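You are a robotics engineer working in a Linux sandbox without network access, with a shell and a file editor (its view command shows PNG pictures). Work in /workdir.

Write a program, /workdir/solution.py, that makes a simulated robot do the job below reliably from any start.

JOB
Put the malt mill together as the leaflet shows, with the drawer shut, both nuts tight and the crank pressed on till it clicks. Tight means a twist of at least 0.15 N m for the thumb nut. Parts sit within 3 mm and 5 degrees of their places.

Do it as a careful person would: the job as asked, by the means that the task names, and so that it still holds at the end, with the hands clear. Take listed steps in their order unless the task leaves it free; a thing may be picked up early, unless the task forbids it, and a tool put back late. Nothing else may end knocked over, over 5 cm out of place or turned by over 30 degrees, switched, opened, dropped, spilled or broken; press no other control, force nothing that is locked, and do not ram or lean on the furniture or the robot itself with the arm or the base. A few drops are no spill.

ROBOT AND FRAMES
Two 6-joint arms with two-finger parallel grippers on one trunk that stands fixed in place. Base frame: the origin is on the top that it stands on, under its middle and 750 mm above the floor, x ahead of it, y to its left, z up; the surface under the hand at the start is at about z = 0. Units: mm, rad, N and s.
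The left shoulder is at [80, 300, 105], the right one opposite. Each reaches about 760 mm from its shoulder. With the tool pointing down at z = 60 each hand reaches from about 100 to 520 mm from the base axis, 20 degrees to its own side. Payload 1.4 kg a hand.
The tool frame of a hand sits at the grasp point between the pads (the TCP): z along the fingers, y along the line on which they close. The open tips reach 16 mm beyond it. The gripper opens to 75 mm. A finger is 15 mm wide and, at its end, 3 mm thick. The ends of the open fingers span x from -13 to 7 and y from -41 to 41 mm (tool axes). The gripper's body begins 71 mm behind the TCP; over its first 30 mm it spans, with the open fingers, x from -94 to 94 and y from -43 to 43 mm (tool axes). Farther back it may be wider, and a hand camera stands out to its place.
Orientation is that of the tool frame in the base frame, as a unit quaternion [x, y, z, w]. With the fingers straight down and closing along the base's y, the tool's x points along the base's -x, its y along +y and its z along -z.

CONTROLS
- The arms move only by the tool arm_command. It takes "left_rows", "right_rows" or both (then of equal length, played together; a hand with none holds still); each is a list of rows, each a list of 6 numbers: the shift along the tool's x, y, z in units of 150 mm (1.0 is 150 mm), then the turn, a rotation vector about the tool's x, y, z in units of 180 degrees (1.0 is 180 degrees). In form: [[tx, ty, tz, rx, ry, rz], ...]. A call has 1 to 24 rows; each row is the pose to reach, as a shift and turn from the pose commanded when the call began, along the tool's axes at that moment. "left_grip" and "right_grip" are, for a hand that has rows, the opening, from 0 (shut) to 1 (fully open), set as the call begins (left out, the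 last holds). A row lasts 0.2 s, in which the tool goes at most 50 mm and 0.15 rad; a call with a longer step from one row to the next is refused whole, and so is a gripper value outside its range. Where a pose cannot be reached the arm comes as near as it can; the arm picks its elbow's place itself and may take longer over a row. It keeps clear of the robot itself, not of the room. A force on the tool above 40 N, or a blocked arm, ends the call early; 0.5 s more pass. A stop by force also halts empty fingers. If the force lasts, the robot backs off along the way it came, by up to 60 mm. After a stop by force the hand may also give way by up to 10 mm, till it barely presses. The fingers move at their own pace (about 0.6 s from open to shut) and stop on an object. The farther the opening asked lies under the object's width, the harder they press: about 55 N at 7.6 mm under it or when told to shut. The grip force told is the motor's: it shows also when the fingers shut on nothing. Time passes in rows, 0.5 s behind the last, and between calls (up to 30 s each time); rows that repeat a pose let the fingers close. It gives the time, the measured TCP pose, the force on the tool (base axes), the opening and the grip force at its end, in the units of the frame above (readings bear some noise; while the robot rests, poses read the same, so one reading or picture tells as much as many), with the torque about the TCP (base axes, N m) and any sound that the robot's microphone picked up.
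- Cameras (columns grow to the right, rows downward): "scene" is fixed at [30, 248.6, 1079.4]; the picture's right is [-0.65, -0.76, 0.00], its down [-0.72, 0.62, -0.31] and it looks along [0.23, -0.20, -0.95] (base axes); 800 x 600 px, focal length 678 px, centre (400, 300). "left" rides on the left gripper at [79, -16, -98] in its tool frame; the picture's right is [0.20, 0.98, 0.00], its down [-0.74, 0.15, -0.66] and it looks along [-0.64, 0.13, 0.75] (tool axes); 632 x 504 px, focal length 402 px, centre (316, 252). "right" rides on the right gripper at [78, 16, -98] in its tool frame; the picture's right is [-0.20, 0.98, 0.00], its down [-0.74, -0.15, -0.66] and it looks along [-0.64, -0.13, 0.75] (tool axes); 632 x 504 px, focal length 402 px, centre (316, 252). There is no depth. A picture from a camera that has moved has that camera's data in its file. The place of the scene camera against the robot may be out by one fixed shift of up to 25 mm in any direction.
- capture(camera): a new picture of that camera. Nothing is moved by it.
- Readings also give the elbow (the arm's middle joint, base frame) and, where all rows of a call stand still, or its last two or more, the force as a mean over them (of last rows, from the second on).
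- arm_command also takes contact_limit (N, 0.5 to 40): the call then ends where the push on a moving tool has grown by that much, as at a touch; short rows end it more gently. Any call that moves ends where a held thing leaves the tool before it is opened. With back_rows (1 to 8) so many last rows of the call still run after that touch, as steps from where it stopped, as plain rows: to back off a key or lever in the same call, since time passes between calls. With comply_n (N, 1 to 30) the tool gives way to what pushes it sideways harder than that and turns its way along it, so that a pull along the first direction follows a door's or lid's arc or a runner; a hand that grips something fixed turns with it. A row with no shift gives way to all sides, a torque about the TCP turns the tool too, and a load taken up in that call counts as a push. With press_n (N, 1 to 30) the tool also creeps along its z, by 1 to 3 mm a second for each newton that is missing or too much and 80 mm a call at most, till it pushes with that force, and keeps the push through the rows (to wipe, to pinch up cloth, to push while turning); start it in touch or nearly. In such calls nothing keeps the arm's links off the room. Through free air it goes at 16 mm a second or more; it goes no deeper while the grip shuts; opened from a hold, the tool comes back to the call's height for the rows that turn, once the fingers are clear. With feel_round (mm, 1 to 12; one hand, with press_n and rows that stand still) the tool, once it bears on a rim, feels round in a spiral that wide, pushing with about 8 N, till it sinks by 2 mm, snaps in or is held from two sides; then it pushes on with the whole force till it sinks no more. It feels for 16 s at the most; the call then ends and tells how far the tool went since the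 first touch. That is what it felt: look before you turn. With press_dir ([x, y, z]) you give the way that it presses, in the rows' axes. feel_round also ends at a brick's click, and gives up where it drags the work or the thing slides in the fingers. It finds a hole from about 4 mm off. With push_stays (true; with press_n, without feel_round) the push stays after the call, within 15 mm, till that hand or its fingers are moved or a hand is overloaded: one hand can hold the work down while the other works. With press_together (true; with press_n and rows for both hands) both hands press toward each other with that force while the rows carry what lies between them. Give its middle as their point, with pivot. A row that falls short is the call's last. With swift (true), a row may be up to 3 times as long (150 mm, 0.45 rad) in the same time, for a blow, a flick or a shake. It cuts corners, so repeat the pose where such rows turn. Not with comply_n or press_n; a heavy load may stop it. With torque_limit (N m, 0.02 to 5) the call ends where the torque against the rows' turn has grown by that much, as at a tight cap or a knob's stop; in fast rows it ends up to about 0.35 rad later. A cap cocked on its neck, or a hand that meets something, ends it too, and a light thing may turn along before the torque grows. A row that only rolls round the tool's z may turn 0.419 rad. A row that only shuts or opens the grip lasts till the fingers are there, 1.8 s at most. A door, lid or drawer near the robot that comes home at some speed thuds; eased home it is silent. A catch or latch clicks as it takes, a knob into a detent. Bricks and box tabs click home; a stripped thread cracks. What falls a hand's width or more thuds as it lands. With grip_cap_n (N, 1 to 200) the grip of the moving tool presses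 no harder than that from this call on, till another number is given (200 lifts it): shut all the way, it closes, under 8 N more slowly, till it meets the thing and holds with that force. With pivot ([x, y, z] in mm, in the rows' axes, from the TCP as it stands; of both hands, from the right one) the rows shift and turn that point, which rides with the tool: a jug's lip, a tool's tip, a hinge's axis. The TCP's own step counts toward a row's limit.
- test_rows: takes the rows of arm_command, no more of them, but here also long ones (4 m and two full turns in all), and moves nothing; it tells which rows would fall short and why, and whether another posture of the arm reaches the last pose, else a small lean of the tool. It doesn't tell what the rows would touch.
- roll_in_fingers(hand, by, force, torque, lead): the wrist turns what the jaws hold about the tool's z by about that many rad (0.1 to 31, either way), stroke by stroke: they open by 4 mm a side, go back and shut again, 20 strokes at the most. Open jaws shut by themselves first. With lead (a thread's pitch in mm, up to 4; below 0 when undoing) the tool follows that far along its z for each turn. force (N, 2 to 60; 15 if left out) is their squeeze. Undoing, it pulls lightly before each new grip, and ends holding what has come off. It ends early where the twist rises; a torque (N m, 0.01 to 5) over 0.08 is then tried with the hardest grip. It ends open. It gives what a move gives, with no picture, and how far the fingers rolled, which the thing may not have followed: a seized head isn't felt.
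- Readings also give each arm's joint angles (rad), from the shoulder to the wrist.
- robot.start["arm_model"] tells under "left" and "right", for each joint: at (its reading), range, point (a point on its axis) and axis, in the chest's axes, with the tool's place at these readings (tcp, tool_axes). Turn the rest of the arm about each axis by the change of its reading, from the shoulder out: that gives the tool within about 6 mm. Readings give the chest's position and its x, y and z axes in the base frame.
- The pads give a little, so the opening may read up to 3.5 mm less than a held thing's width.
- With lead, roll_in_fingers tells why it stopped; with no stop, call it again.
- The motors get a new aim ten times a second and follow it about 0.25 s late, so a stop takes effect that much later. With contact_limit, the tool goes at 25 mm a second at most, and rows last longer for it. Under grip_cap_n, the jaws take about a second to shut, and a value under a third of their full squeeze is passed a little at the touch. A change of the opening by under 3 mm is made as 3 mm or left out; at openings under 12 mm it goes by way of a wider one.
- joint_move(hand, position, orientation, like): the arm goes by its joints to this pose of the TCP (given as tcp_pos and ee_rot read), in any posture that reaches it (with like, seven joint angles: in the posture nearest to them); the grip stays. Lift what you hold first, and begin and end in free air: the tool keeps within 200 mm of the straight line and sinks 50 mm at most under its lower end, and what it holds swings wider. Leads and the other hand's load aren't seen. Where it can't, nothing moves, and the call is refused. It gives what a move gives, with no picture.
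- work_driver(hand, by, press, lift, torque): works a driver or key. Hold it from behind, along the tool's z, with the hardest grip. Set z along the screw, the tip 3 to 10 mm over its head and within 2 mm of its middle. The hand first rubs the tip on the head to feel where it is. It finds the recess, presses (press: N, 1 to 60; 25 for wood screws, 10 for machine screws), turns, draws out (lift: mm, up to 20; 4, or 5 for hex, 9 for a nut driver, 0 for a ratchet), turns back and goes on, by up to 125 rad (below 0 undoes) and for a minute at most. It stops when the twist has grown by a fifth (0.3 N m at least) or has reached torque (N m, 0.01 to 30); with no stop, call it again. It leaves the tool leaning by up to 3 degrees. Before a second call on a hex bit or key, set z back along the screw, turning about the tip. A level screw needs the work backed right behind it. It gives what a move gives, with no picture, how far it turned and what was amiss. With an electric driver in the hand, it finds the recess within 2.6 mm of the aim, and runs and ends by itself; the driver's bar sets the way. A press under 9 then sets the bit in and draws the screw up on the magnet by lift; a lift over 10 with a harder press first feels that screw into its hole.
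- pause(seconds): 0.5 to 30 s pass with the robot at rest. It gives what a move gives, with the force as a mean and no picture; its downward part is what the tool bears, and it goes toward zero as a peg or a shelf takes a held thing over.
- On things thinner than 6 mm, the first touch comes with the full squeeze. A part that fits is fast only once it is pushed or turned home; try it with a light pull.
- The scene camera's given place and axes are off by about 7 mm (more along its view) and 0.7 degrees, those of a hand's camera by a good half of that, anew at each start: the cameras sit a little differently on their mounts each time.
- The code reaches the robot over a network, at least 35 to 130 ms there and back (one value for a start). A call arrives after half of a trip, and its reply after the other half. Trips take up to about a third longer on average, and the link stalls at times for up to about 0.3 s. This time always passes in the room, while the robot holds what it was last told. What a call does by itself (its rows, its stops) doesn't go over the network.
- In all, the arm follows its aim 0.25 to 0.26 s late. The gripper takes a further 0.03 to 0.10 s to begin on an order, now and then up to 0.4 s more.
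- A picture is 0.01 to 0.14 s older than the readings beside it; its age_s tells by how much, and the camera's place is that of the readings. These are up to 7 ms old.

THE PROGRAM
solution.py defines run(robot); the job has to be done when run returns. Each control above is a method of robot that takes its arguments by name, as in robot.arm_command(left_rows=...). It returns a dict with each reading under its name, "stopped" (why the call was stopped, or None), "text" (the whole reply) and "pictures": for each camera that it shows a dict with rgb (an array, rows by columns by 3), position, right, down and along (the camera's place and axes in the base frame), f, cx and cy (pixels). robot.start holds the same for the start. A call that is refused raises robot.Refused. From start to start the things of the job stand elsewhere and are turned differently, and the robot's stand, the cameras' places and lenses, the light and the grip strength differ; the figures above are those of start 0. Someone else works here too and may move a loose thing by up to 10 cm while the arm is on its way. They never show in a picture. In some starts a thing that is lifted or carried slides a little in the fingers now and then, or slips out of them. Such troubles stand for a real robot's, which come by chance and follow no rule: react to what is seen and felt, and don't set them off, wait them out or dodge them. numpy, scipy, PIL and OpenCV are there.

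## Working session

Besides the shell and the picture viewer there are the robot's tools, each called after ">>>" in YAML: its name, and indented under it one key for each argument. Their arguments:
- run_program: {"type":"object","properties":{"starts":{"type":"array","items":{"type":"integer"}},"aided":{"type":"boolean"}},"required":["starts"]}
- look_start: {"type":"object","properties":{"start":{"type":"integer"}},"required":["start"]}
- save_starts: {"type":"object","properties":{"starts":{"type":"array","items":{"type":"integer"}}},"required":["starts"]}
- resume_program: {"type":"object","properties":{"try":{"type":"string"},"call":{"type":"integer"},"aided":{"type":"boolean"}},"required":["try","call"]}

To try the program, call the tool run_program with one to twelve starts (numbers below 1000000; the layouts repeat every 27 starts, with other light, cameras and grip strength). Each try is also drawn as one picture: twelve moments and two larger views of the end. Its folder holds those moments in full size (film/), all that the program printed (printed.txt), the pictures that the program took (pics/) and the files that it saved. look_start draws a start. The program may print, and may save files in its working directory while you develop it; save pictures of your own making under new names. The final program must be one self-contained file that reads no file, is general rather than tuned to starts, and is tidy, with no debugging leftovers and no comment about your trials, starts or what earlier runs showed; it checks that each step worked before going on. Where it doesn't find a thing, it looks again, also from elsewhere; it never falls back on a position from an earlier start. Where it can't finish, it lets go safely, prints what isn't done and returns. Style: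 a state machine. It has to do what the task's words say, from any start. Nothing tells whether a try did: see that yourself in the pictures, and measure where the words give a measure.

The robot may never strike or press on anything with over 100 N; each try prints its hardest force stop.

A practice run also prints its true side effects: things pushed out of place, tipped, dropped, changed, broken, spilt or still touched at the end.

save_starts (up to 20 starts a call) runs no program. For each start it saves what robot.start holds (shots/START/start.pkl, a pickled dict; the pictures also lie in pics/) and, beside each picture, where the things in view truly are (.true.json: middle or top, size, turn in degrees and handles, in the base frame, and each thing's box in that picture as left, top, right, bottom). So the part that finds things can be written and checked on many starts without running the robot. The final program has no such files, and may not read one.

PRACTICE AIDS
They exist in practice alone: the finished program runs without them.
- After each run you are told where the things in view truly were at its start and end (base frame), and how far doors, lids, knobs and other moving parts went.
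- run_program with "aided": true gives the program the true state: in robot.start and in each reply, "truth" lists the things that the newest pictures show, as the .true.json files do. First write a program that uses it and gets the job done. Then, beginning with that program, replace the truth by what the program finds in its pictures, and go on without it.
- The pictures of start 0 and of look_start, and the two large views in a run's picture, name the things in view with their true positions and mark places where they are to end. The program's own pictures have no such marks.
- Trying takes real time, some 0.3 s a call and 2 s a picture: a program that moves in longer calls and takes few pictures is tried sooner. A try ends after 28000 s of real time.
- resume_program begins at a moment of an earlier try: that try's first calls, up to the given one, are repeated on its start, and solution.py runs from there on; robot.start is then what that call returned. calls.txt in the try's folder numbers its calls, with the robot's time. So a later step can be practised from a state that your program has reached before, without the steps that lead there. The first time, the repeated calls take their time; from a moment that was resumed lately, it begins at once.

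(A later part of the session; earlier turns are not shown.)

```bash
cd /workdir; cat > tab.py <<'E'
import json,pickle,collections
rows=collections.defaultdict(list)
for i in range(40):
    seen={}
    for c in ('scene','left','right'):
        for t in json.load(open(f'shots/{i}/pics/000_{c}.true.json'))['things']:
            seen[(t['name'],tuple(t['centre']))]=t
    for t in seen.values():
        rows[t['name']].append((i,t))
for n,l in rows.items():
    print(n, l[0][1]['size'])
    for i,t in l:
        if i<29: print('  ',i,[int(v) for v in t['centre']],'yaw',t['yaw'],'tilt',t['tilt'],t['foot_top_z'],{k:v for k,v in t.items() if k not in('name','centre','size','yaw','tilt','foot_top_z','box')} or '', '' if t['size']==l[0][1]['size'] else t['size'])
for i in range(40):
    d=pickle.load(open(f'shots/{i}/start.pkl','rb'))
    s=d['pictures']['scene']
    print(i,s['position'],s['f'],d['left_tcp_pos'],d['right_tcp_pos'],d['pictures']['left']['f'],d['pictures']['right']['f'],d['chest position'])
E
python3 tab.py
```

```text
malt mill frame [170.0, 120.0, 154.0]
   0 [344, 25, 77] yaw 21.0 tilt 0 [0.0, 154.0]  
   1 [297, 4, 77] yaw 33.0 tilt 0 [0.0, 154.0]  
   2 [298, -11, 77] yaw -150.0 tilt 0 [0.0, 154.0]  
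   3 [352, 102, 77] yaw -20.0 tilt 0 [0.0, 154.0]  
   4 [286, -31, 77] yaw -97.0 tilt 0 [0.0, 154.0]  
   5 [419, 57, 77] yaw 174.0 tilt 0 [0.0, 154.0]  
   6 [332, -59, 77] yaw -13.0 tilt 0 [0.0, 154.0]  
   7 [290, -48, 77] yaw -154.0 tilt 0 [0.0, 154.0]  
   8 [386, -145, 77] yaw 163.0 tilt 0 [0.0, 154.0]  
   9 [421, 24, 77] yaw 174.0 tilt 0 [0.0, 154.0]  
   10 [335, -73, 77] yaw 5.0 tilt 0 [0.0, 154.0]  
   11 [377, 107, 77] yaw -61.0 tilt 0 [0.0, 154.0]  
   12 [268, -46, 77] yaw -153.0 tilt 0 [0.0, 154.0]  
   13 [284, 56, 77] yaw -55.0 tilt 0 [0.0, 154.0]  
   14 [410, -7, 77] yaw -57.0 tilt 0 [0.0, 154.0]  
   15 [319, 104, 77] yaw -29.0 tilt 0 [0.0, 154.0]  
   16 [300, -15, 77] yaw 99.0 tilt 0 [0.0, 154.0]  
   17 [300, -124, 77] yaw 23.0 tilt 0 [0.0, 154.0]  
   18 [327, 7, 77] yaw 85.0 tilt 0 [0.0, 154.0]  
   19 [361, -4, 77] yaw -93.0 tilt 0 [0.0, 154.0]  
   20 [297, -18, 77] yaw -130.0 tilt 0 [0.0, 154.0]  
   21 [372, 13, 77] yaw -15.0 tilt 0 [0.0, 154.0]  
   22 [383, 87, 77] yaw -42.0 tilt 0 [0.0, 154.0]  
   23 [297, 71, 77] yaw -143.0 tilt 0 [0.0, 154.0]  
   24 [352, -83, 77] yaw 172.0 tilt 0 [0.0, 154.0]  
   25 [320, 77, 77] yaw -37.0 tilt 0 [0.0, 154.0]  
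   26 [293, -3, 77] yaw 92.0 tilt 0 [0.0, 154.0]  
   27 [344, 25, 77] yaw 21.0 tilt 0 [0.0, 154.0]  
   28 [297, 4, 77] yaw 33.0 tilt 0 [0.0, 154.0]  
short roller [32.0, 32.0, 118.0]
   0 [265, -267, 30] yaw -90.0 tilt 90 [11.0, 48.0]  
   1 [264, -264, 30] yaw -88.0 tilt 90 [11.0, 48.0]  
   2 [265, -267, 30] yaw -90.0 tilt 90 [11.0, 48.0]  
   3 [249, -164, 30] yaw -95.0 tilt 90 [11.0, 48.0]  
   4 [251, -263, 30] yaw -92.0 tilt 90 [11.0, 48.0]  
   5 [265, -167, 30] yaw -90.0 tilt 90 [11.0, 48.0]  
   6 [215, -367, 30] yaw -90.0 tilt 90 [11.0, 48.0]  
   7 [206, -319, 30] yaw -90.0 tilt 90 [11.0, 48.0]  
   8 [265, -367, 30] yaw -90.0 tilt 90 [11.0, 48.0]  
   9 [264, -257, 30] yaw -85.0 tilt 90 [11.0, 48.0]  
   10 [211, -315, 30] yaw -91.0 tilt 90 [11.0, 48.0]  
   11 [266, -169, 30] yaw -95.0 tilt 90 [11.0, 48.0]  
   13 [265, -217, 30] yaw -90.0 tilt 90 [11.0, 48.0]  
   14 [265, -267, 30] yaw -90.0 tilt 90 [11.0, 48.0]  
   15 [265, -167, 30] yaw -90.0 tilt 90 [11.0, 48.0]  
   16 [263, -266, 30] yaw -97.0 tilt 90 [11.0, 48.0]  
   17 [216, -368, 30] yaw -89.0 tilt 90 [11.0, 48.0]  
   18 [265, -267, 30] yaw -90.0 tilt 90 [11.0, 48.0]  
   19 [265, -267, 30] yaw -90.0 tilt 90 [11.0, 48.0]  
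   20 [214, -268, 30] yaw -91.0 tilt 90 [11.0, 48.0]  
   21 [265, -267, 30] yaw -90.0 tilt 90 [11.0, 48.0]  
   22 [257, -177, 30] yaw -90.0 tilt 90 [11.0, 48.0]  
   23 [216, -173, 30] yaw -89.0 tilt 90 [11.0, 48.0]  
   24 [265, -371, 30] yaw -88.0 tilt 90 [11.0, 48.0]  
   25 [265, -167, 30] yaw -90.0 tilt 90 [11.0, 48.0]  
   26 [265, -267, 30] yaw -90.0 tilt 90 [11.0, 48.0]  
   27 [265, -267, 30] yaw -90.0 tilt 90 [11.0, 48.0]  
   28 [264, -264, 30] yaw -88.0 tilt 90 [11.0, 48.0]  
drive roller [32.0, 32.0, 164.0]
   0 [288, -332, 30] yaw -90.0 tilt 90 [11.0, 48.0]  
   1 [289, -328, 30] yaw -88.0 tilt 90 [11.0, 48.0]  
   2 [288, -332, 30] yaw -90.0 tilt 90 [11.0, 48.0]  
   3 [266, -231, 30] yaw -95.0 tilt 90 [11.0, 48.0]  
   4 [272, -328, 30] yaw -92.0 tilt 90 [11.0, 48.0]  
   5 [288, -232, 30] yaw -90.0 tilt 90 [11.0, 48.0]  
   6 [238, -432, 30] yaw -90.0 tilt 90 [11.0, 48.0]  
   7 [229, -384, 30] yaw -90.0 tilt 90 [11.0, 48.0]  
   8 [288, -432, 30] yaw -90.0 tilt 90 [11.0, 48.0]  
   9 [293, -320, 30] yaw -85.0 tilt 90 [11.0, 48.0]  
   10 [233, -381, 30] yaw -91.0 tilt 90 [11.0, 48.0]  
   11 [283, -236, 30] yaw -95.0 tilt 90 [11.0, 48.0]  
   12 [239, -379, 30] yaw -91.0 tilt 90 [11.0, 48.0]  
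   13 [288, -282, 30] yaw -90.0 tilt 90 [11.0, 48.0]  
   14 [288, -332, 30] yaw -90.0 tilt 90 [11.0, 48.0]  
   15 [288, -232, 30] yaw -90.0 tilt 90 [11.0, 48.0]  
   16 [278, -333, 30] yaw -97.0 tilt 90 [11.0, 48.0]  
   17 [239, -433, 30] yaw -89.0 tilt 90 [11.0, 48.0]  
   18 [288, -332, 30] yaw -90.0 tilt 90 [11.0, 48.0]  
   19 [288, -332, 30] yaw -90.0 tilt 90 [11.0, 48.0]  
   20 [236, -333, 30] yaw -91.0 tilt 90 [11.0, 48.0]  
   21 [288, -332, 30] yaw -90.0 tilt 90 [11.0, 48.0]  
   22 [279, -242, 30] yaw -90.0 tilt 90 [11.0, 48.0]  
   23 [240, -238, 30] yaw -89.0 tilt 90 [11.0, 48.0]  
   24 [289, -435, 30] yaw -88.0 tilt 90 [11.0, 48.0]  
   25 [288, -232, 30] yaw -90.0 tilt 90 [11.0, 48.0]  
   26 [288, -332, 30] yaw -90.0 tilt 90 [11.0, 48.0]  
   27 [288, -332, 30] yaw -90.0 tilt 90 [11.0, 48.0]  
   28 [289, -328, 30] yaw -88.0 tilt 90 [11.0, 48.0]  
bearing cap [22.0, 88.0, 32.0]
   0 [440, -200, 28] yaw -90.0 tilt 0 [12.0, 44.0]  
   0 [440, -255, 28] yaw -90.0 tilt 0 [12.0, 44.0]  
   1 [417, -175, 27] yaw 93.0 tilt 7 [5.0, 48.0]  
   1 [438, -246, 28] yaw -88.0 tilt 0 [12.0, 44.0]  
   2 [432, -146, 18] yaw -90.0 tilt 94 [0.0, 35.0]  
   2 [440, -255, 28] yaw -90.0 tilt 0 [12.0, 44.0]  
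   3 [446, -57, 16] yaw 77.0 tilt 0 [0.0, 32.0]  
   3 [424, -167, 28] yaw -95.0 tilt 0 [12.0, 44.0]  
   4 [370, -248, 24] yaw -107.0 tilt 0 [8.0, 40.0]  
   4 [444, -167, 24] yaw -94.0 tilt 0 [8.0, 40.0]  
   5 [371, -65, 24] yaw 65.0 tilt 0 [8.0, 40.0]  
   5 [403, -154, 26] yaw 116.0 tilt 5 [6.0, 45.0]  
   6 [351, -251, 20] yaw 134.0 tilt 14 [-6.0, 47.0]  
   6 [390, -355, 28] yaw -90.0 tilt 0 [12.0, 44.0]  
   7 [352, -283, 24] yaw 169.0 tilt 0 [8.0, 40.0]  
   7 [387, -197, 16] yaw 96.0 tilt 0 [0.0, 32.0]  
   8 [440, -300, 28] yaw -90.0 tilt 0 [12.0, 44.0]  
   8 [440, -355, 28] yaw -90.0 tilt 0 [12.0, 44.0]  
   9 [345, -150, 24] yaw -149.0 tilt 0 [8.0, 40.0]  
   9 [470, -163, 24] yaw 53.0 tilt 0 [8.0, 40.0]  
   10 [388, -252, 28] yaw -91.0 tilt 0 [12.0, 44.0]  
   10 [387, -307, 28] yaw -91.0 tilt 0 [12.0, 44.0]  
   11 [492, -77, 20] yaw 167.0 tilt 14 [-6.0, 47.0]  
   11 [441, -172, 28] yaw -95.0 tilt 0 [12.0, 44.0]  
   12 [396, -215, 24] yaw 46.0 tilt 0 [8.0, 40.0]  
   12 [221, -505, 16] yaw -107.0 tilt 180 [0.0, 32.0]  
   13 [440, -150, 28] yaw -90.0 tilt 0 [12.0, 44.0]  
   13 [366, -96, 16] yaw -96.0 tilt 0 [0.0, 32.0]  
   14 [380, -204, 24] yaw -116.0 tilt 0 [8.0, 40.0]  
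   14 [511, -262, 20] yaw -104.0 tilt 14 [-6.0, 47.0]  
   15 [430, -22, 11] yaw 60.0 tilt 90 [0.0, 22.0]  
   15 [396, -120, 25] yaw -72.0 tilt 4 [6.0, 45.0]  
   16 [399, -194, 24] yaw -82.0 tilt 0 [8.0, 40.0]  
   16 [439, -275, 28] yaw -97.0 tilt 0 [12.0, 44.0]  
   17 [421, -285, 26] yaw -38.0 tilt 8 [6.0, 46.0]  
   17 [391, -354, 28] yaw -89.0 tilt 0 [12.0, 44.0]  
   18 [381, -175, 24] yaw 93.0 tilt 0 [8.0, 40.0]  
   18 [440, -255, 28] yaw -90.0 tilt 0 [12.0, 44.0]  
   19 [424, -236, 28] yaw 179.0 tilt 2 [11.0, 44.0]  
   19 [243, -392, 19] yaw -90.0 tilt 90 [8.0, 30.0]  
   20 [431, -167, 20] yaw -1.0 tilt 14 [-6.0, 47.0]  
   20 [389, -258, 28] yaw -91.0 tilt 0 [12.0, 44.0]  
   21 [469, -138, 22] yaw -155.0 tilt 172 [0.0, 44.0]  
   21 [440, -255, 28] yaw -90.0 tilt 0 [12.0, 44.0]  
   22 [422, -75, 25] yaw 45.0 tilt 7 [5.0, 46.0]  
   22 [432, -165, 28] yaw -90.0 tilt 0 [12.0, 44.0]  
   23 [385, -86, 27] yaw 89.0 tilt 6 [10.0, 44.0]  
   23 [391, -159, 28] yaw -89.0 tilt 0 [12.0, 44.0]  
   24 [211, -505, 20] yaw 123.0 tilt 14 [-6.0, 47.0]  
   24 [361, -279, 24] yaw 36.0 tilt 0 [8.0, 40.0]  
   25 [502, -44, 20] yaw -11.0 tilt 14 [-6.0, 47.0]  
   25 [516, -158, 20] yaw -91.0 tilt 14 [-6.0, 47.0]  
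   26 [438, -160, 24] yaw 79.0 tilt 0 [8.0, 40.0]  
   26 [440, -255, 28] yaw -90.0 tilt 0 [12.0, 44.0]  
   27 [440, -200, 28] yaw -90.0 tilt 0 [12.0, 44.0]  
   27 [440, -255, 28] yaw -90.0 tilt 0 [12.0, 44.0]  
   28 [417, -175, 27] yaw 93.0 tilt 7 [5.0, 48.0]  
   28 [438, -246, 28] yaw -88.0 tilt 0 [12.0, 44.0]  
mill hopper [120.0, 120.0, 143.0]
   0 [404, 217, 80] yaw -94.0 tilt 0 [8.0, 151.0]  
   1 [436, 211, 80] yaw -87.0 tilt 0 [8.0, 151.0]  
   2 [435, 196, 80] yaw 108.0 tilt 0 [8.0, 151.0]  
   3 [424, 285, 80] yaw -91.0 tilt 0 [8.0, 151.0]  
   4 [434, 213, 80] yaw -81.0 tilt 0 [8.0, 151.0]  
   5 [425, 306, 80] yaw -89.0 tilt 0 [8.0, 151.0]  
   6 [382, 111, 80] yaw -90.0 tilt 0 [8.0, 151.0]  
   7 [357, 123, 80] yaw -1.0 tilt 0 [8.0, 151.0]  
   8 [431, 104, 80] yaw -85.0 tilt 0 [8.0, 151.0]  
   9 [446, 187, 80] yaw -88.0 tilt 0 [8.0, 151.0]  
   10 [391, 103, 78] yaw -83.0 tilt 11 [-4.0, 160.0]  
   11 [423, 315, 80] yaw -87.0 tilt 0 [8.0, 151.0]  
   12 [359, 151, 80] yaw -95.0 tilt 0 [8.0, 151.0]  
   13 [430, 265, 80] yaw -90.0 tilt 0 [8.0, 151.0]  
   14 [440, 200, 80] yaw -87.0 tilt 0 [8.0, 151.0]  
   15 [405, 304, 80] yaw -90.0 tilt 0 [8.0, 151.0]  
   16 [439, 182, 80] yaw -92.0 tilt 0 [8.0, 151.0]  
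   17 [354, 64, 80] yaw -91.0 tilt 0 [8.0, 151.0]  
   18 [429, 219, 80] yaw -87.0 tilt 0 [8.0, 151.0]  
   19 [447, 223, 80] yaw -89.0 tilt 0 [8.0, 151.0]  
   20 [382, 223, 80] yaw -86.0 tilt 0 [8.0, 151.0]  
   21 [431, 215, 80] yaw -87.0 tilt 0 [8.0, 151.0]  
   22 [438, 289, 80] yaw 18.0 tilt 0 [8.0, 151.0]  
   23 [388, 316, 80] yaw -82.0 tilt 0 [8.0, 151.0]  
   24 [432, 96, 80] yaw -83.0 tilt 0 [8.0, 151.0]  
   25 [432, 279, 80] yaw -93.0 tilt 0 [8.0, 151.0]  
   26 [432, 195, 80] yaw -96.0 tilt 0 [8.0, 151.0]  
   27 [404, 217, 80] yaw -94.0 tilt 0 [8.0, 151.0]  
   28 [436, 211, 80] yaw -87.0 tilt 0 [8.0, 151.0]  
hopper lid [126.0, 126.0, 38.0]
   0 [450, 407, 36] yaw -103.0 tilt 0 [17.0, 55.0]  
   1 [459, 430, 32] yaw 64.0 tilt 11 [-2.0, 67.0]  
   2 [440, 433, 34] yaw -173.0 tilt 16 [-2.0, 70.0]  
   3 [489, 498, 31] yaw 34.0 tilt 13 [-2.0, 64.0]  
   4 [417, 433, 31] yaw -166.0 tilt 12 [-2.0, 64.0]  
   5 [363, 491, 34] yaw 55.0 tilt 5 [7.0, 61.0]  
   6 [458, 302, 30] yaw -164.0 tilt 12 [-2.0, 62.0]  
   7 [440, 363, 29] yaw -33.0 tilt 11 [-2.0, 61.0]  
   8 [445, 291, 36] yaw 78.0 tilt 0 [17.0, 55.0]  
   9 [488, 341, 36] yaw -91.0 tilt 0 [17.0, 55.0]  
   10 [451, 383, 30] yaw -162.0 tilt 12 [-2.0, 61.0]  
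   11 [435, 493, 36] yaw -96.0 tilt 0 [17.0, 55.0]  
   12 [374, 305, 36] yaw -95.0 tilt 0 [17.0, 55.0]  
   13 [467, 505, 28] yaw 3.0 tilt 10 [-1.0, 58.0]  
   14 [514, 389, 30] yaw -150.0 tilt 12 [-2.0, 62.0]  
   15 [426, 535, 29] yaw -95.0 tilt 11 [-2.0, 60.0]  
   16 [498, 363, 34] yaw 63.0 tilt 13 [-2.0, 71.0]  
   17 [391, 239, 36] yaw 114.0 tilt 0 [17.0, 55.0]  
   18 [429, 404, 36] yaw -151.0 tilt 0 [17.0, 55.0]  
   19 [482, 457, 29] yaw -83.0 tilt 10 [-2.0, 60.0]  
   20 [365, 400, 36] yaw 88.0 tilt 0 [17.0, 55.0]  
   21 [476, 386, 34] yaw 152.0 tilt 12 [-2.0, 71.0]  
   22 [454, 503, 36] yaw 25.0 tilt 0 [17.0, 55.0]  
   23 [372, 547, 31] yaw 52.0 tilt 9 [-2.0, 63.0]  
   24 [473, 355, 32] yaw -85.0 tilt 14 [-2.0, 66.0]  
   25 [381, 530, 31] yaw -40.0 tilt 9 [-2.0, 63.0]  
   26 [443, 436, 31] yaw 95.0 tilt 13 [-2.0, 63.0]  
   27 [450, 407, 36] yaw -103.0 tilt 0 [17.0, 55.0]  
   28 [459, 430, 32] yaw 64.0 tilt 11 [-2.0, 67.0]  
grist drawer [150.0, 138.0, 55.0]
   0 [244, 274, 36] yaw -94.0 tilt 0 [8.0, 63.0]  
   1 [257, 231, 36] yaw 119.0 tilt 0 [8.0, 63.0]  
   2 [273, 261, 36] yaw -86.0 tilt 0 [8.0, 63.0]  
   3 [250, 381, 36] yaw 57.0 tilt 0 [8.0, 63.0]  
   4 [266, 233, 36] yaw -81.0 tilt 0 [8.0, 63.0]  
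   5 [250, 308, 36] yaw -88.0 tilt 0 [8.0, 63.0]  
   6 [205, 154, 36] yaw -156.0 tilt 0 [8.0, 63.0]  
   7 [202, 198, 36] yaw -93.0 tilt 0 [8.0, 63.0]  
   8 [265, 134, 36] yaw -85.0 tilt 0 [8.0, 63.0]  
   9 [266, 270, 36] yaw 151.0 tilt 0 [8.0, 63.0]  
   10 [205, 165, 36] yaw -107.0 tilt 0 [8.0, 63.0]  
   11 [251, 409, 36] yaw 109.0 tilt 0 [8.0, 63.0]  
   12 [201, 212, 36] yaw -95.0 tilt 0 [8.0, 63.0]  
   13 [252, 367, 36] yaw 63.0 tilt 0 [8.0, 63.0]  
   14 [264, 222, 36] yaw 157.0 tilt 0 [8.0, 63.0]  
   15 [242, 349, 36] yaw -90.0 tilt 0 [8.0, 63.0]  
   16 [270, 255, 36] yaw 11.0 tilt 0 [8.0, 63.0]  
   17 [192, 167, 36] yaw -77.0 tilt 0 [8.0, 63.0]  
   18 [253, 193, 36] yaw -173.0 tilt 0 [8.0, 63.0]  
   19 [289, 289, 36] yaw 179.0 tilt 0 [8.0, 63.0]  
   20 [214, 194, 36] yaw 15.0 tilt 0 [8.0, 63.0]  
   21 [266, 250, 36] yaw -87.0 tilt 0 [8.0, 63.0]  
   22 [254, 418, 36] yaw -101.0 tilt 0 [8.0, 63.0]  
   23 [218, 308, 36] yaw -168.0 tilt 0 [8.0, 63.0]  
   24 [278, 174, 36] yaw -86.0 tilt 0 [8.0, 63.0]  
   25 [272, 356, 36] yaw -93.0 tilt 0 [8.0, 63.0]  
   26 [244, 238, 36] yaw -84.0 tilt 0 [8.0, 63.0]  
   27 [244, 274, 36] yaw -94.0 tilt 0 [8.0, 63.0]  
   28 [257, 231, 36] yaw 119.0 tilt 0 [8.0, 63.0]  
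thumb nut [22.0, 21.0, 15.0]
   0 [395, -145, 9] yaw 5.0 tilt 14 [-1.0, 19.0]  
   0 [333, -191, 16] yaw -26.0 tilt 0 [8.0, 23.0]  
   1 [225, -391, 16] yaw 46.0 tilt 0 [8.0, 23.0]  
   1 [267, -172, 16] yaw -107.0 tilt 0 [8.0, 23.0]  
   2 [223, -213, 16] yaw -22.0 tilt 0 [8.0, 23.0]  
   2 [329, -192, 16] yaw 4.0 tilt 0 [8.0, 23.0]  
   3 [466, -100, 16] yaw 81.0 tilt 0 [8.0, 23.0]  
   3 [337, -105, 16] yaw -36.0 tilt 0 [8.0, 23.0]  
   4 [454, -214, 16] yaw 73.0 tilt 0 [8.0, 23.0]  
   4 [332, -180, 16] yaw -139.0 tilt 0 [8.0, 23.0]  
   5 [252, -308, 8] yaw 117.0 tilt 0 [0.0, 15.0]  
   5 [282, -83, 16] yaw 95.0 tilt 0 [8.0, 23.0]  
   6 [310, -381, 16] yaw 164.0 tilt 0 [8.0, 23.0]  
   6 [238, -264, 16] yaw -148.0 tilt 0 [8.0, 23.0]  
   7 [266, -275, 16] yaw 96.0 tilt 0 [8.0, 23.0]  
   8 [209, -256, 16] yaw -15.0 tilt 0 [8.0, 23.0]  
   8 [354, -266, 16] yaw 51.0 tilt 0 [8.0, 23.0]  
   9 [239, -214, 16] yaw 27.0 tilt 0 [8.0, 23.0]  
   9 [274, -162, 16] yaw 20.0 tilt 0 [8.0, 23.0]  
   10 [155, -221, 16] yaw -91.0 tilt 0 [8.0, 23.0]  
   10 [272, -271, 16] yaw -137.0 tilt 0 [8.0, 23.0]  
   11 [242, -82, 16] yaw -105.0 tilt 0 [8.0, 23.0]  
   12 [142, -230, 9] yaw 4.0 tilt 14 [-1.0, 19.0]  
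   12 [288, -219, 16] yaw -34.0 tilt 0 [8.0, 23.0]  
   13 [438, -90, 10] yaw -179.0 tilt 90 [-4.0, 25.0]  
   13 [339, -150, 16] yaw 44.0 tilt 0 [8.0, 23.0]  
   14 [216, -220, 16] yaw -4.0 tilt 0 [8.0, 23.0]  
   14 [253, -190, 16] yaw 26.0 tilt 0 [8.0, 23.0]  
   15 [234, -46, 9] yaw -10.0 tilt 15 [-1.0, 19.0]  
   15 [277, -69, 16] yaw -177.0 tilt 0 [8.0, 23.0]  
   16 [288, -180, 16] yaw -37.0 tilt 0 [8.0, 23.0]  
   17 [160, -493, 16] yaw -86.0 tilt 0 [8.0, 23.0]  
   17 [303, -355, 16] yaw 62.0 tilt 0 [8.0, 23.0]  
   18 [233, -145, 9] yaw 26.0 tilt 14 [-2.0, 20.0]  
   18 [287, -210, 16] yaw 19.0 tilt 0 [8.0, 23.0]  
   19 [231, -139, 10] yaw 5.0 tilt 90 [-3.0, 24.0]  
   19 [308, -220, 16] yaw 179.0 tilt 0 [8.0, 23.0]  
   20 [176, -141, 10] yaw 4.0 tilt 90 [0.0, 21.0]  
   20 [304, -179, 16] yaw 53.0 tilt 0 [8.0, 23.0]  
   21 [241, -144, 8] yaw 151.0 tilt 0 [0.0, 15.0]  
   21 [280, -211, 16] yaw -124.0 tilt 0 [8.0, 23.0]  
   22 [238, -43, 10] yaw 176.0 tilt 90 [-4.0, 25.0]  
   22 [339, -111, 16] yaw -62.0 tilt 0 [8.0, 23.0]  
   23 [315, -172, 16] yaw 164.0 tilt 0 [8.0, 23.0]  
   23 [269, -105, 16] yaw -109.0 tilt 0 [8.0, 23.0]  
   24 [344, -491, 16] yaw 140.0 tilt 0 [8.0, 23.0]  
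   24 [297, -298, 16] yaw -88.0 tilt 0 [8.0, 23.0]  
   25 [206, -74, 16] yaw 100.0 tilt 0 [8.0, 23.0]  
   25 [300, -95, 16] yaw -90.0 tilt 0 [8.0, 23.0]  
   26 [189, -154, 8] yaw -166.0 tilt 0 [0.0, 15.0]  
   26 [268, -199, 16] yaw -114.0 tilt 0 [8.0, 23.0]  
   27 [395, -145, 9] yaw 5.0 tilt 14 [-1.0, 19.0]  
   27 [333, -191, 16] yaw -26.0 tilt 0 [8.0, 23.0]  
   28 [225, -391, 16] yaw 46.0 tilt 0 [8.0, 23.0]  
   28 [267, -172, 16] yaw -107.0 tilt 0 [8.0, 23.0]  
mill crank [95.0, 22.0, 78.0]
   0 [442, -344, 19] yaw 0.0 tilt 90 [8.0, 30.0]  
   1 [443, -335, 19] yaw 2.0 tilt 90 [8.0, 30.0]  
   2 [442, -344, 19] yaw 0.0 tilt 90 [8.0, 30.0]  
   3 [418, -256, 19] yaw -5.0 tilt 90 [8.0, 30.0]  
   4 [424, -346, 19] yaw -2.0 tilt 90 [8.0, 30.0]  
   5 [442, -244, 19] yaw 0.0 tilt 90 [8.0, 30.0]  
   6 [392, -444, 19] yaw 0.0 tilt 90 [8.0, 30.0]  
   7 [382, -395, 19] yaw 0.0 tilt 90 [8.0, 30.0]  
   8 [442, -444, 19] yaw 0.0 tilt 90 [8.0, 30.0]  
   9 [447, -317, 19] yaw 5.0 tilt 90 [8.0, 30.0]  
   10 [386, -396, 19] yaw -1.0 tilt 90 [8.0, 30.0]  
   11 [435, -260, 19] yaw -5.0 tilt 90 [8.0, 30.0]  
   12 [392, -392, 19] yaw -1.0 tilt 90 [8.0, 30.0]  
   13 [442, -294, 19] yaw 0.0 tilt 90 [8.0, 30.0]  
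   14 [442, -344, 19] yaw 0.0 tilt 90 [8.0, 30.0]  
   15 [442, -244, 19] yaw 0.0 tilt 90 [8.0, 30.0]  
   16 [429, -363, 19] yaw -7.0 tilt 90 [8.0, 30.0]  
   17 [393, -443, 19] yaw 1.0 tilt 90 [8.0, 30.0]  
   18 [442, -344, 19] yaw 0.0 tilt 90 [8.0, 30.0]  
   19 [442, -344, 19] yaw 0.0 tilt 90 [8.0, 30.0]  
   20 [389, -347, 19] yaw -1.0 tilt 90 [8.0, 30.0]  
   21 [442, -344, 19] yaw 0.0 tilt 90 [8.0, 30.0]  
   22 [433, -254, 19] yaw 0.0 tilt 90 [8.0, 30.0]  
   23 [393, -248, 19] yaw 1.0 tilt 90 [8.0, 30.0]  
   24 [443, -442, 19] yaw 2.0 tilt 90 [8.0, 30.0]  
   25 [442, -244, 19] yaw 0.0 tilt 90 [8.0, 30.0]  
   26 [442, -344, 19] yaw 0.0 tilt 90 [8.0, 30.0]  
   27 [442, -344, 19] yaw 0.0 tilt 90 [8.0, 30.0]  
   28 [443, -335, 19] yaw 2.0 tilt 90 [8.0, 30.0]  
roller board [240.0, 300.0, 40.0]
   0 [350, -275, 20] yaw -90.0 tilt 0 [0.0, 40.0]  
   1 [349, -269, 20] yaw -88.0 tilt 0 [0.0, 40.0]  
   2 [350, -275, 20] yaw -90.0 tilt 0 [0.0, 40.0]  
   3 [333, -179, 20] yaw -95.0 tilt 0 [0.0, 40.0]  
   4 [336, -273, 20] yaw -92.0 tilt 0 [0.0, 40.0]  
   5 [350, -175, 20] yaw -90.0 tilt 0 [0.0, 40.0]  
   6 [300, -375, 20] yaw -90.0 tilt 0 [0.0, 40.0]  
   7 [291, -326, 20] yaw -90.0 tilt 0 [0.0, 40.0]  
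   8 [350, -375, 20] yaw -90.0 tilt 0 [0.0, 40.0]  
   9 [349, -257, 20] yaw -85.0 tilt 0 [0.0, 40.0]  
   10 [296, -325, 20] yaw -91.0 tilt 0 [0.0, 40.0]  
   11 [350, -184, 20] yaw -95.0 tilt 0 [0.0, 40.0]  
   12 [301, -322, 20] yaw -91.0 tilt 0 [0.0, 40.0]  
   13 [350, -225, 20] yaw -90.0 tilt 0 [0.0, 40.0]  
   14 [350, -275, 20] yaw -90.0 tilt 0 [0.0, 40.0]  
   15 [350, -175, 20] yaw -90.0 tilt 0 [0.0, 40.0]  
   16 [347, -284, 20] yaw -97.0 tilt 0 [0.0, 40.0]  
   17 [301, -375, 20] yaw -89.0 tilt 0 [0.0, 40.0]  
   18 [350, -275, 20] yaw -90.0 tilt 0 [0.0, 40.0]  
   19 [350, -275, 20] yaw -90.0 tilt 0 [0.0, 40.0]  
   20 [299, -277, 20] yaw -91.0 tilt 0 [0.0, 40.0]  
   21 [350, -275, 20] yaw -90.0 tilt 0 [0.0, 40.0]  
   22 [342, -184, 20] yaw -90.0 tilt 0 [0.0, 40.0]  
   23 [301, -180, 20] yaw -89.0 tilt 0 [0.0, 40.0]  
   24 [350, -376, 20] yaw -88.0 tilt 0 [0.0, 40.0]  
   25 [350, -175, 20] yaw -90.0 tilt 0 [0.0, 40.0]  
   26 [350, -275, 20] yaw -90.0 tilt 0 [0.0, 40.0]  
   27 [350, -275, 20] yaw -90.0 tilt 0 [0.0, 40.0]  
   28 [349, -269, 20] yaw -88.0 tilt 0 [0.0, 40.0]  
hopper board [300.0, 300.0, 17.0]
   0 [329, 298, 9] yaw -94.0 tilt 0 [0.0, 17.0]  
   1 [353, 283, 9] yaw -87.0 tilt 0 [0.0, 17.0]  
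   2 [354, 297, 9] yaw -86.0 tilt 0 [0.0, 17.0]  
   3 [345, 362, 9] yaw -91.0 tilt 0 [0.0, 17.0]  
   4 [343, 275, 9] yaw -81.0 tilt 0 [0.0, 17.0]  
   5 [343, 380, 9] yaw -89.0 tilt 0 [0.0, 17.0]  
   6 [301, 186, 9] yaw -90.0 tilt 0 [0.0, 17.0]  
   7 [286, 223, 9] yaw -93.0 tilt 0 [0.0, 17.0]  
   8 [345, 171, 9] yaw -85.0 tilt 0 [0.0, 17.0]  
   9 [364, 262, 9] yaw -90.0 tilt 0 [0.0, 17.0]  
   10 [299, 261, 9] yaw -85.0 tilt 0 [0.0, 17.0]  
   11 [340, 385, 9] yaw -87.0 tilt 0 [0.0, 17.0]  
   12 [287, 233, 9] yaw -95.0 tilt 0 [0.0, 17.0]  
   13 [350, 340, 9] yaw -90.0 tilt 0 [0.0, 17.0]  
   14 [356, 271, 9] yaw -87.0 tilt 0 [0.0, 17.0]  
   15 [325, 379, 9] yaw -90.0 tilt 0 [0.0, 17.0]  
   16 [361, 260, 9] yaw -92.0 tilt 0 [0.0, 17.0]  
   17 [275, 140, 9] yaw -91.0 tilt 0 [0.0, 17.0]  
   18 [346, 290, 9] yaw -87.0 tilt 0 [0.0, 17.0]  
   19 [365, 297, 9] yaw -89.0 tilt 0 [0.0, 17.0]  
   20 [297, 292, 9] yaw -86.0 tilt 0 [0.0, 17.0]  
   21 [347, 285, 9] yaw -87.0 tilt 0 [0.0, 17.0]  
   22 [344, 389, 9] yaw -90.0 tilt 0 [0.0, 17.0]  
   23 [299, 380, 9] yaw -82.0 tilt 0 [0.0, 17.0]  
   24 [359, 209, 9] yaw -86.0 tilt 0 [0.0, 17.0]  
   25 [357, 382, 9] yaw -93.0 tilt 0 [0.0, 17.0]  
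   26 [323, 276, 9] yaw -84.0 tilt 0 [0.0, 17.0]  
   27 [329, 298, 9] yaw -94.0 tilt 0 [0.0, 17.0]  
   28 [353, 283, 9] yaw -87.0 tilt 0 [0.0, 17.0]  
malt mill leaflet [420.0, 193.0, 265.0]
   0 [639, 73, 133] yaw -94.0 tilt 0 [0.0, 265.0]  
   1 [631, -94, 133] yaw -89.0 tilt 0 [0.0, 265.0]  
   2 [651, 25, 133] yaw -90.0 tilt 0 [0.0, 265.0]  
   3 [630, 20, 133] yaw -91.0 tilt 0 [0.0, 265.0]  
   4 [651, 11, 133] yaw -88.0 tilt 0 [0.0, 265.0]  
   5 [635, 63, 133] yaw -91.0 tilt 0 [0.0, 265.0]  
   6 [596, -141, 133] yaw -91.0 tilt 0 [0.0, 265.0]  
   7 [574, -37, 133] yaw -92.0 tilt 0 [0.0, 265.0]  
   8 [652, -153, 133] yaw -90.0 tilt 0 [0.0, 265.0]  
   9 [645, 15, 133] yaw -93.0 tilt 0 [0.0, 265.0]  
   10 [589, -82, 133] yaw -86.0 tilt 0 [0.0, 265.0]  
   11 [650, 156, 133] yaw -92.0 tilt 0 [0.0, 265.0]  
   12 [587, -73, 133] yaw -93.0 tilt 0 [0.0, 265.0]  
   13 [635, 163, 133] yaw -90.0 tilt 0 [0.0, 265.0]  
   14 [637, 6, 133] yaw -93.0 tilt 0 [0.0, 265.0]  
   15 [645, 149, 133] yaw -87.0 tilt 0 [0.0, 265.0]  
   16 [649, 31, 133] yaw -88.0 tilt 0 [0.0, 265.0]  
   17 [600, -104, 133] yaw -89.0 tilt 0 [0.0, 265.0]  
   18 [646, -68, 133] yaw -87.0 tilt 0 [0.0, 265.0]  
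   19 [648, -13, 133] yaw -89.0 tilt 0 [0.0, 265.0]  
   20 [588, 45, 133] yaw -90.0 tilt 0 [0.0, 265.0]  
   21 [629, -45, 133] yaw -93.0 tilt 0 [0.0, 265.0]  
   22 [658, 116, 133] yaw -90.0 tilt 0 [0.0, 265.0]  
   23 [590, 91, 133] yaw -87.0 tilt 0 [0.0, 265.0]  
   24 [634, -86, 133] yaw -91.0 tilt 0 [0.0, 265.0]  
   25 [645, 92, 133] yaw -88.0 tilt 0 [0.0, 265.0]  
   26 [623, 2, 133] yaw -90.0 tilt 0 [0.0, 265.0]  
   27 [639, 73, 133] yaw -94.0 tilt 0 [0.0, 265.0]  
   28 [631, -94, 133] yaw -89.0 tilt 0 [0.0, 265.0]  
0 [  30.   248.6 1079.4] 677.6 [398.0, 298.1, 134.2] [397.0, -297.4, 132.1] 401.5 401.5 [-0.2, -0.1, 105.0]
1 [ -17.9  241.7 1103.8] 622.7 [307.3, 297.5, 132.1] [399.3, -297.2, 130.7] 401.5 401.5 [0.1, 0.1, 105.1]
2 [  94.5  269.  1121.6] 721.4 [307.3, 297.7, 130.7] [399.4, -297.4, 130.8] 401.5 401.5 [-0.1, -0.1, 105.2]
3 [  23.9  104.3 1101.6] 771.2 [307.4, 297.4, 124.1] [399.8, -297.3, 130.7] 401.5 401.5 [0.1, -0.0, 105.1]
4 [  99.8   71.5 1134.3] 675.1 [308.3, 297.3, 131.3] [398.6, -297.5, 131.0] 401.5 401.5 [-0.0, 0.1, 105.0]
5 [ -22.    23.2 1082.4] 669.0 [397.5, 297.3, 141.4] [397.3, -297.6, 131.2] 401.5 401.5 [0.0, -0.0, 104.9]
6 [ -3.4 496.8 906.7] 752.5 [399.1, 297.5, 126.3] [399.0, -297.5, 130.7] 401.5 401.5 [0.0, 0.1, 105.1]
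7 [  -7.1  294.6 1084.5] 664.5 [398.8, 297.0, 123.8] [397.1, -297.4, 129.9] 401.5 401.5 [-0.1, 0.0, 105.1]
8 [-140.5  568.7 1260.9] 824.2 [398.4, 296.7, 133.7] [397.3, -297.6, 131.5] 401.5 401.5 [0.0, -0.0, 104.9]
9 [  14.4   85.1 1070.3] 824.2 [375.1, 292.3, 150.0] [398.9, -297.7, 130.9] 401.5 401.5 [-0.1, 0.1, 105.1]
10 [ -177.2 -1376.3  1101.7] 824.2 [399.5, 297.4, 114.5] [398.4, -297.6, 131.2] 401.5 401.5 [-0.1, 0.0, 104.9]
11 [ -786.8 -1400.7  1351.7] 824.2 [308.6, 296.9, 131.1] [399.8, -297.3, 130.6] 401.5 401.5 [0.0, -0.1, 105.0]
12 [-119.5 -277.6 1409.8] 824.2 [397.9, 297.5, 132.2] [397.8, -297.6, 131.2] 401.5 401.5 [-0.2, 0.0, 104.9]
13 [-361.9 -538.6 1128.7] 824.2 [397.2, 297.2, 132.6] [398.3, -297.4, 131.0] 401.5 401.5 [0.0, -0.1, 105.0]
14 [  60.5   43.7 1111.2] 755.1 [307.7, 297.5, 131.8] [397.0, -297.4, 131.4] 401.5 401.5 [-0.2, -0.3, 104.9]
15 [ -31.8 -140.8 1427.3] 758.3 [398.0, 297.6, 134.0] [397.9, -297.7, 130.9] 401.5 401.5 [-0.1, 0.0, 105.0]
16 [-183.3 -801.1 1055.9] 824.2 [400.1, 298.9, 131.5] [397.6, -297.6, 130.9] 401.5 401.5 [0.1, -0.1, 105.0]
17 [  55.5  -34.3 1108.3] 637.2 [398.4, 297.1, 131.6] [157.3, -538.6, 131.3] 401.5 401.5 [0.1, 0.1, 105.1]
18 [  47.3  162.1 1113.5] 668.8 [398.6, 298.6, 129.4] [398.2, -297.2, 131.0] 401.5 401.5 [0.0, 0.0, 104.9]
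19 [  50.1  181.7 1118.5] 628.7 [307.7, 297.2, 136.0] [397.0, -298.0, 129.8] 401.5 401.5 [0.0, 0.1, 105.1]
20 [ -24.7  172.7 1103.1] 819.6 [293.5, 377.8, 129.2] [399.0, -297.1, 129.5] 401.5 401.5 [0.1, -0.1, 104.9]
21 [ -92.4  396.3 1377.4] 824.2 [397.7, 298.5, 139.6] [398.3, -297.3, 131.0] 401.5 401.5 [-0.1, 0.0, 104.8]
22 [ 108.9  286.6 1118. ] 677.7 [306.7, 297.5, 139.8] [399.3, -297.4, 130.8] 401.5 401.5 [-0.2, 0.0, 105.0]
23 [ -170.9 -1175.   1172.6] 824.2 [239.4, 462.0, 130.9] [398.7, -297.4, 131.2] 401.5 401.5 [-0.0, -0.1, 105.2]
24 [ 37.  449.8 961.2] 631.6 [398.9, 296.7, 125.2] [397.5, -297.2, 131.0] 401.5 401.5 [0.1, 0.1, 105.1]
25 [ -35.   -64.3 1086.1] 619.4 [307.2, 297.5, 132.6] [398.7, -297.8, 131.1] 401.5 401.5 [0.0, 0.0, 105.0]
26 [  39.3  223.1 1135.9] 684.4 [305.9, 297.2, 144.3] [399.0, -297.8, 130.8] 401.5 401.5 [-0.0, -0.1, 105.0]
27 [  48.6  178.9 1097.6] 668.0 [397.9, 297.5, 134.2] [397.1, -297.6, 132.0] 401.5 401.5 [0.1, 0.1, 105.0]
28 [-353.   624.9 1210.1] 824.2 [307.1, 297.2, 132.0] [399.3, -297.2, 130.6] 401.5 401.5 [0.1, -0.2, 104.8]
29 [ -66.7  207.7 1089. ] 667.5 [307.4, 297.6, 131.0] [399.4, -297.2, 131.1] 401.5 401.5 [0.0, -0.0, 104.9]
30 [   9.7  289.7 1086.1] 648.9 [307.3, 297.4, 124.2] [400.0, -297.6, 130.7] 401.5 401.5 [0.1, -0.0, 105.2]
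31 [  85.6  229.4 1116.2] 660.1 [308.5, 297.3, 131.2] [398.7, -297.3, 130.9] 401.5 401.5 [-0.1, 0.0, 105.0]
32 [   7.   206.  1094.3] 640.8 [397.9, 298.5, 141.6] [397.3, -297.6, 131.1] 401.5 401.5 [0.0, 0.0, 104.9]
33 [  46.4  253.4 1056.3] 670.6 [399.1, 297.6, 126.3] [399.2, -297.9, 130.9] 401.5 401.5 [-0.1, -0.2, 105.1]
34 [ -50.1 -542.3  940.3] 612.1 [398.5, 296.9, 124.1] [397.3, -297.4, 129.7] 401.5 401.5 [0.0, -0.0, 104.8]
35 [-324.9  534.7 1192.7] 824.2 [398.1, 296.8, 133.5] [397.3, -297.4, 131.2] 401.5 401.5 [0.1, 0.0, 105.0]
36 [  -7.4   51.8 1065.1] 824.2 [375.0, 291.8, 156.4] [398.9, -297.6, 130.9] 401.5 401.5 [0.1, -0.2, 105.1]
37 [  -5.9  308.7 1083.9] 674.7 [399.8, 297.3, 114.7] [398.4, -297.4, 130.9] 401.5 401.5 [0.2, 0.1, 104.9]
38 [  23.9  226.7 1105.7] 682.0 [308.5, 296.7, 131.0] [399.6, -297.7, 130.5] 401.5 401.5 [-0.2, 0.1, 105.0]
39 [-145.  -425.8 1368.4] 824.2 [397.9, 297.5, 131.9] [397.6, -297.6, 131.1] 401.5 401.5 [-0.0, 0.1, 105.0]
```

>>> look_start:
  start: 4

```text
t: 0.0
left_tcp_pos: [308.3, 297.3, 131.3]
left_ee_rot: [-0.001, 1.0, -0.003, 0.003]
left_contact_force: [0.6, -0.7, 0.0]
left_ft_torque: [0.01, -0.03, 0.02]
left_gripper_width: 74.9
left_grasp_force: 0.1
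left_joint angles: [0.005, 0.07, 0.0, 1.726, 1.339, 1.564, 0.007]
left_elbow: [99.0, 300.1, 368.1]
right_tcp_pos: [398.6, -297.5, 131.0]
right_ee_rot: [0.002, 1.0, 0.002, 0.002]
right_contact_force: [0.3, -1.2, 0.6]
right_ft_torque: [-0.04, -0.04, 0.01]
right_gripper_width: 74.9
right_grasp_force: 0.1
right_joint angles: [0.005, 0.433, 0.0, 1.271, 1.433, 1.567, 0.009]
right_elbow: [191.1, -299.0, 345.0]
chest position: [-0.0, 0.1, 105.0]
chest axes: [[1.0, 0.0, 0.0], [0.0, 1.0, 0.0], [0.0, 0.0, 1.0]]
pictures: runs/003_start4/pics/000_scene.png, runs/003_start4/pics/000_right.png, runs/003_start4/pics/000_left.png
```

```bash
cd /workdir; python3 -c "
import cv2,numpy as np
im=cv2.imread('shots/3/pics/000_scene.png')[0:180,330:660]
im2=cv2.imread('shots/9/pics/000_scene.png')[0:260,0:380]
a=cv2.resize(im,None,fx=4,fy=4,interpolation=cv2.INTER_CUBIC)
b=cv2.resize(im2,(1320,903),interpolation=cv2.INTER_CUBIC)
cv2.imwrite('m0.png',np.vstack([a,b]))
"; pip list 2>/dev/null; which gcc g++ cc clang
```

```text
which: no gcc in (/usr/local/sbin:/usr/local/bin:/usr/sbin:/usr/bin:/sbin:/bin)
which: no g++ in (/usr/local/sbin:/usr/local/bin:/usr/sbin:/usr/bin:/sbin:/bin)
which: no cc in (/usr/local/sbin:/usr/local/bin:/usr/sbin:/usr/bin:/sbin:/bin)
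which: no clang in (/usr/local/sbin:/usr/local/bin:/usr/sbin:/usr/bin:/sbin:/bin)
```

View /workdir/m0.png

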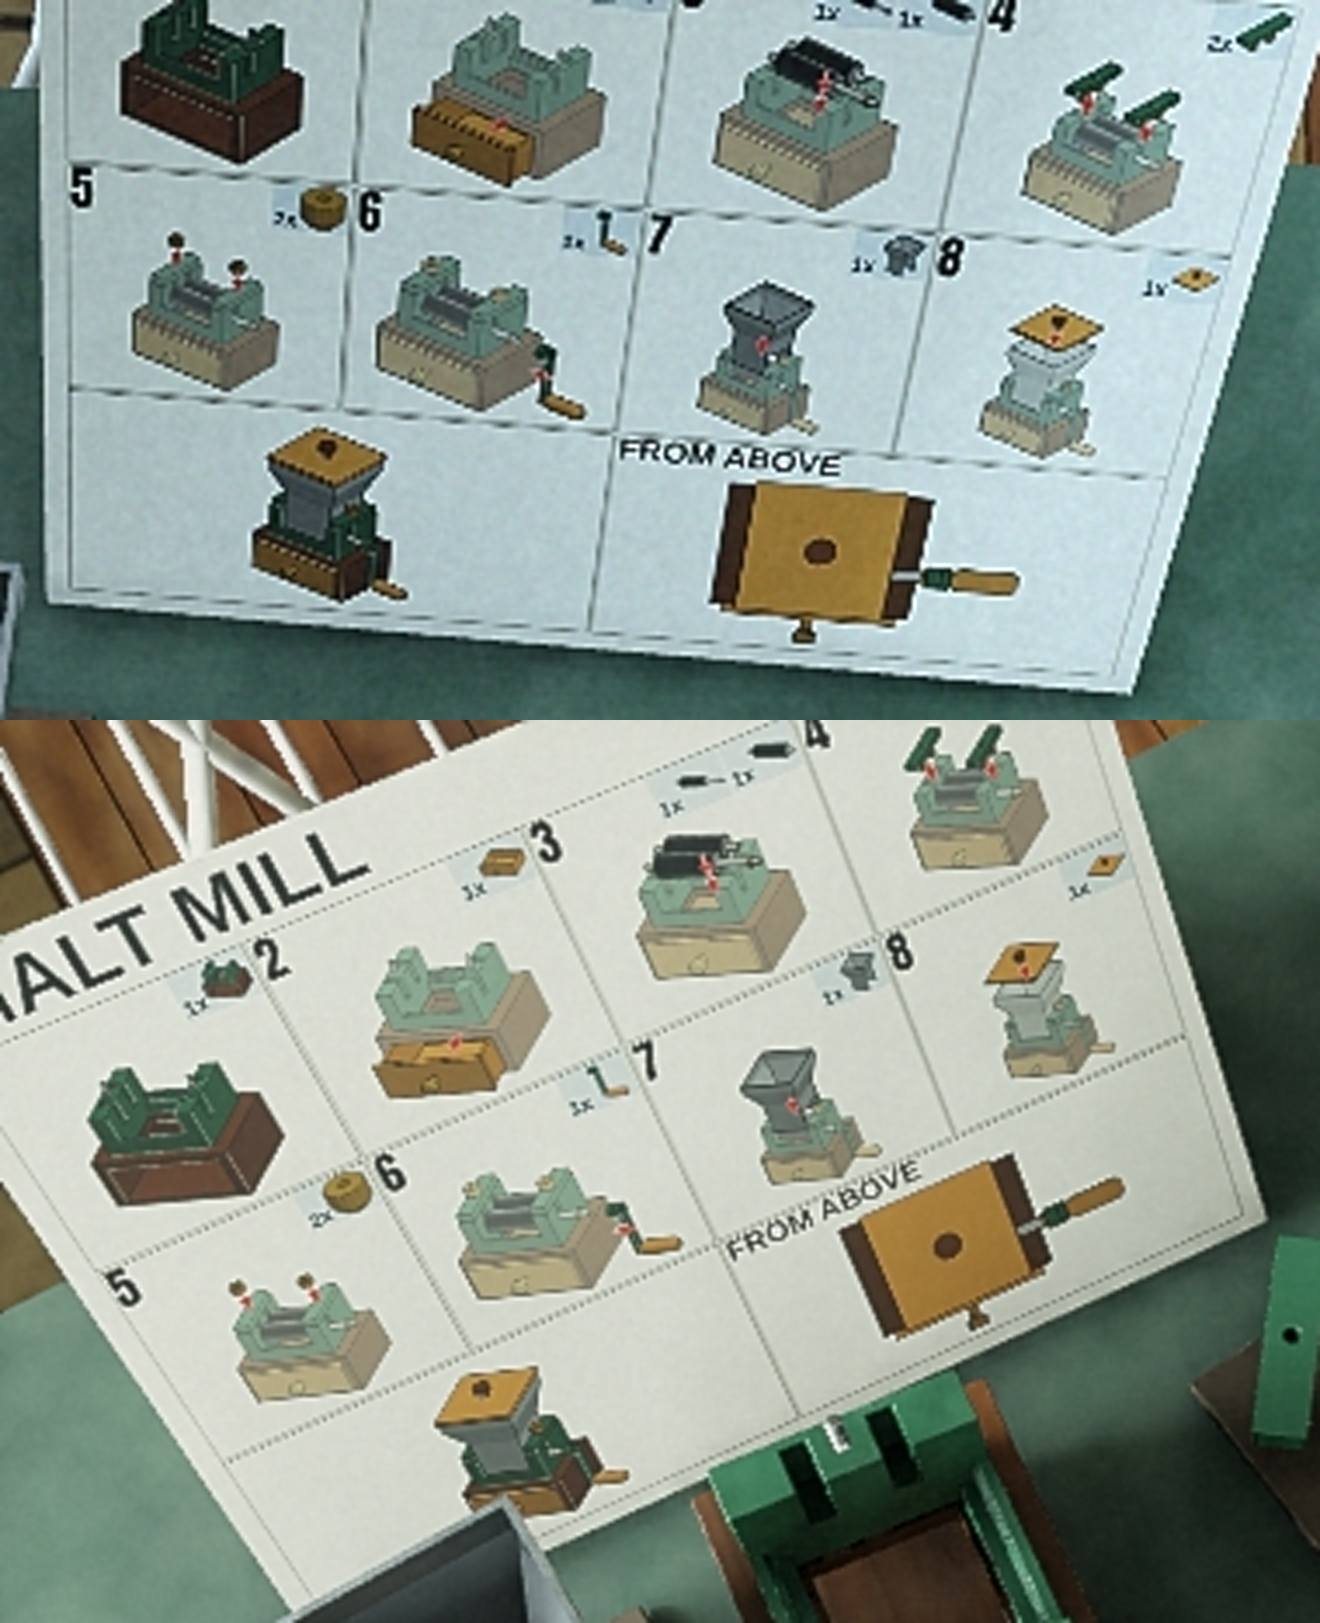

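```bash
mkdir -p /workdir/dev; cd /workdir; cat > solution.py <<'E'
import numpy as np, pickle, os, sys, time
from scipy.spatial.transform import Rotation as Rot
def run(robot):
    print(os.getcwd(), sys.version, os.cpu_count(), os.path.exists('/workdir/tab.py'), [m for m in dir(robot) if not m.startswith('_')])
    print(robot.start.keys())
    t=time.time()
    r=robot.arm_command(right_rows=[[0,0,-0.2,0,0,0],[0,0,-0.4,0,0,0],[0,0,-0.6,0,0,0]])
    print(time.time()-t, r['text'], r.keys(), r['pictures'].keys())
    t=time.time()
    r=robot.capture(camera='right')
    print(time.time()-t, r['text'], r.keys(), r['pictures'].keys())
    print(r.get('truth'))
    r=robot.test_rows(right_rows=[[0,0,-0.2,0,0,0],[0,0,-4,0,0,0],[0,0,-0.6,0,0,0.9]])
    print(r)
    r=robot.joint_move(hand='right',position=[350,-200,300],orientation=[0,1,0,0])
    print(r['text'])
    r=robot.pause(seconds=1)
    print(r['text'])
    r=robot.roll_in_fingers(hand='right',by=1.0,lead=1.0)
    print(r['text'])
    import cv2, scipy; print(cv2.__version__, scipy.__version__, np.__version__)
E
python3 -c "import cv2,scipy,numpy;print(cv2.__version__,scipy.__version__,numpy.__version__)"; python3 -c "import matplotlib"; python3 -c "import numba"; python3 -c "import torch"
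```

```text
4.12.0 1.16.1 2.3.5Traceback (most recent call last):
  File "<string>", line 1, in <module>
    import matplotlib
ModuleNotFoundError: No module named 'matplotlib'
Traceback (most recent call last):
  File "<string>", line 1, in <module>
    import numba
ModuleNotFoundError: No module named 'numba'
Traceback (most recent call last):
  File "<string>", line 1, in <module>
    import torch
ModuleNotFoundError: No module named 'torch'
```

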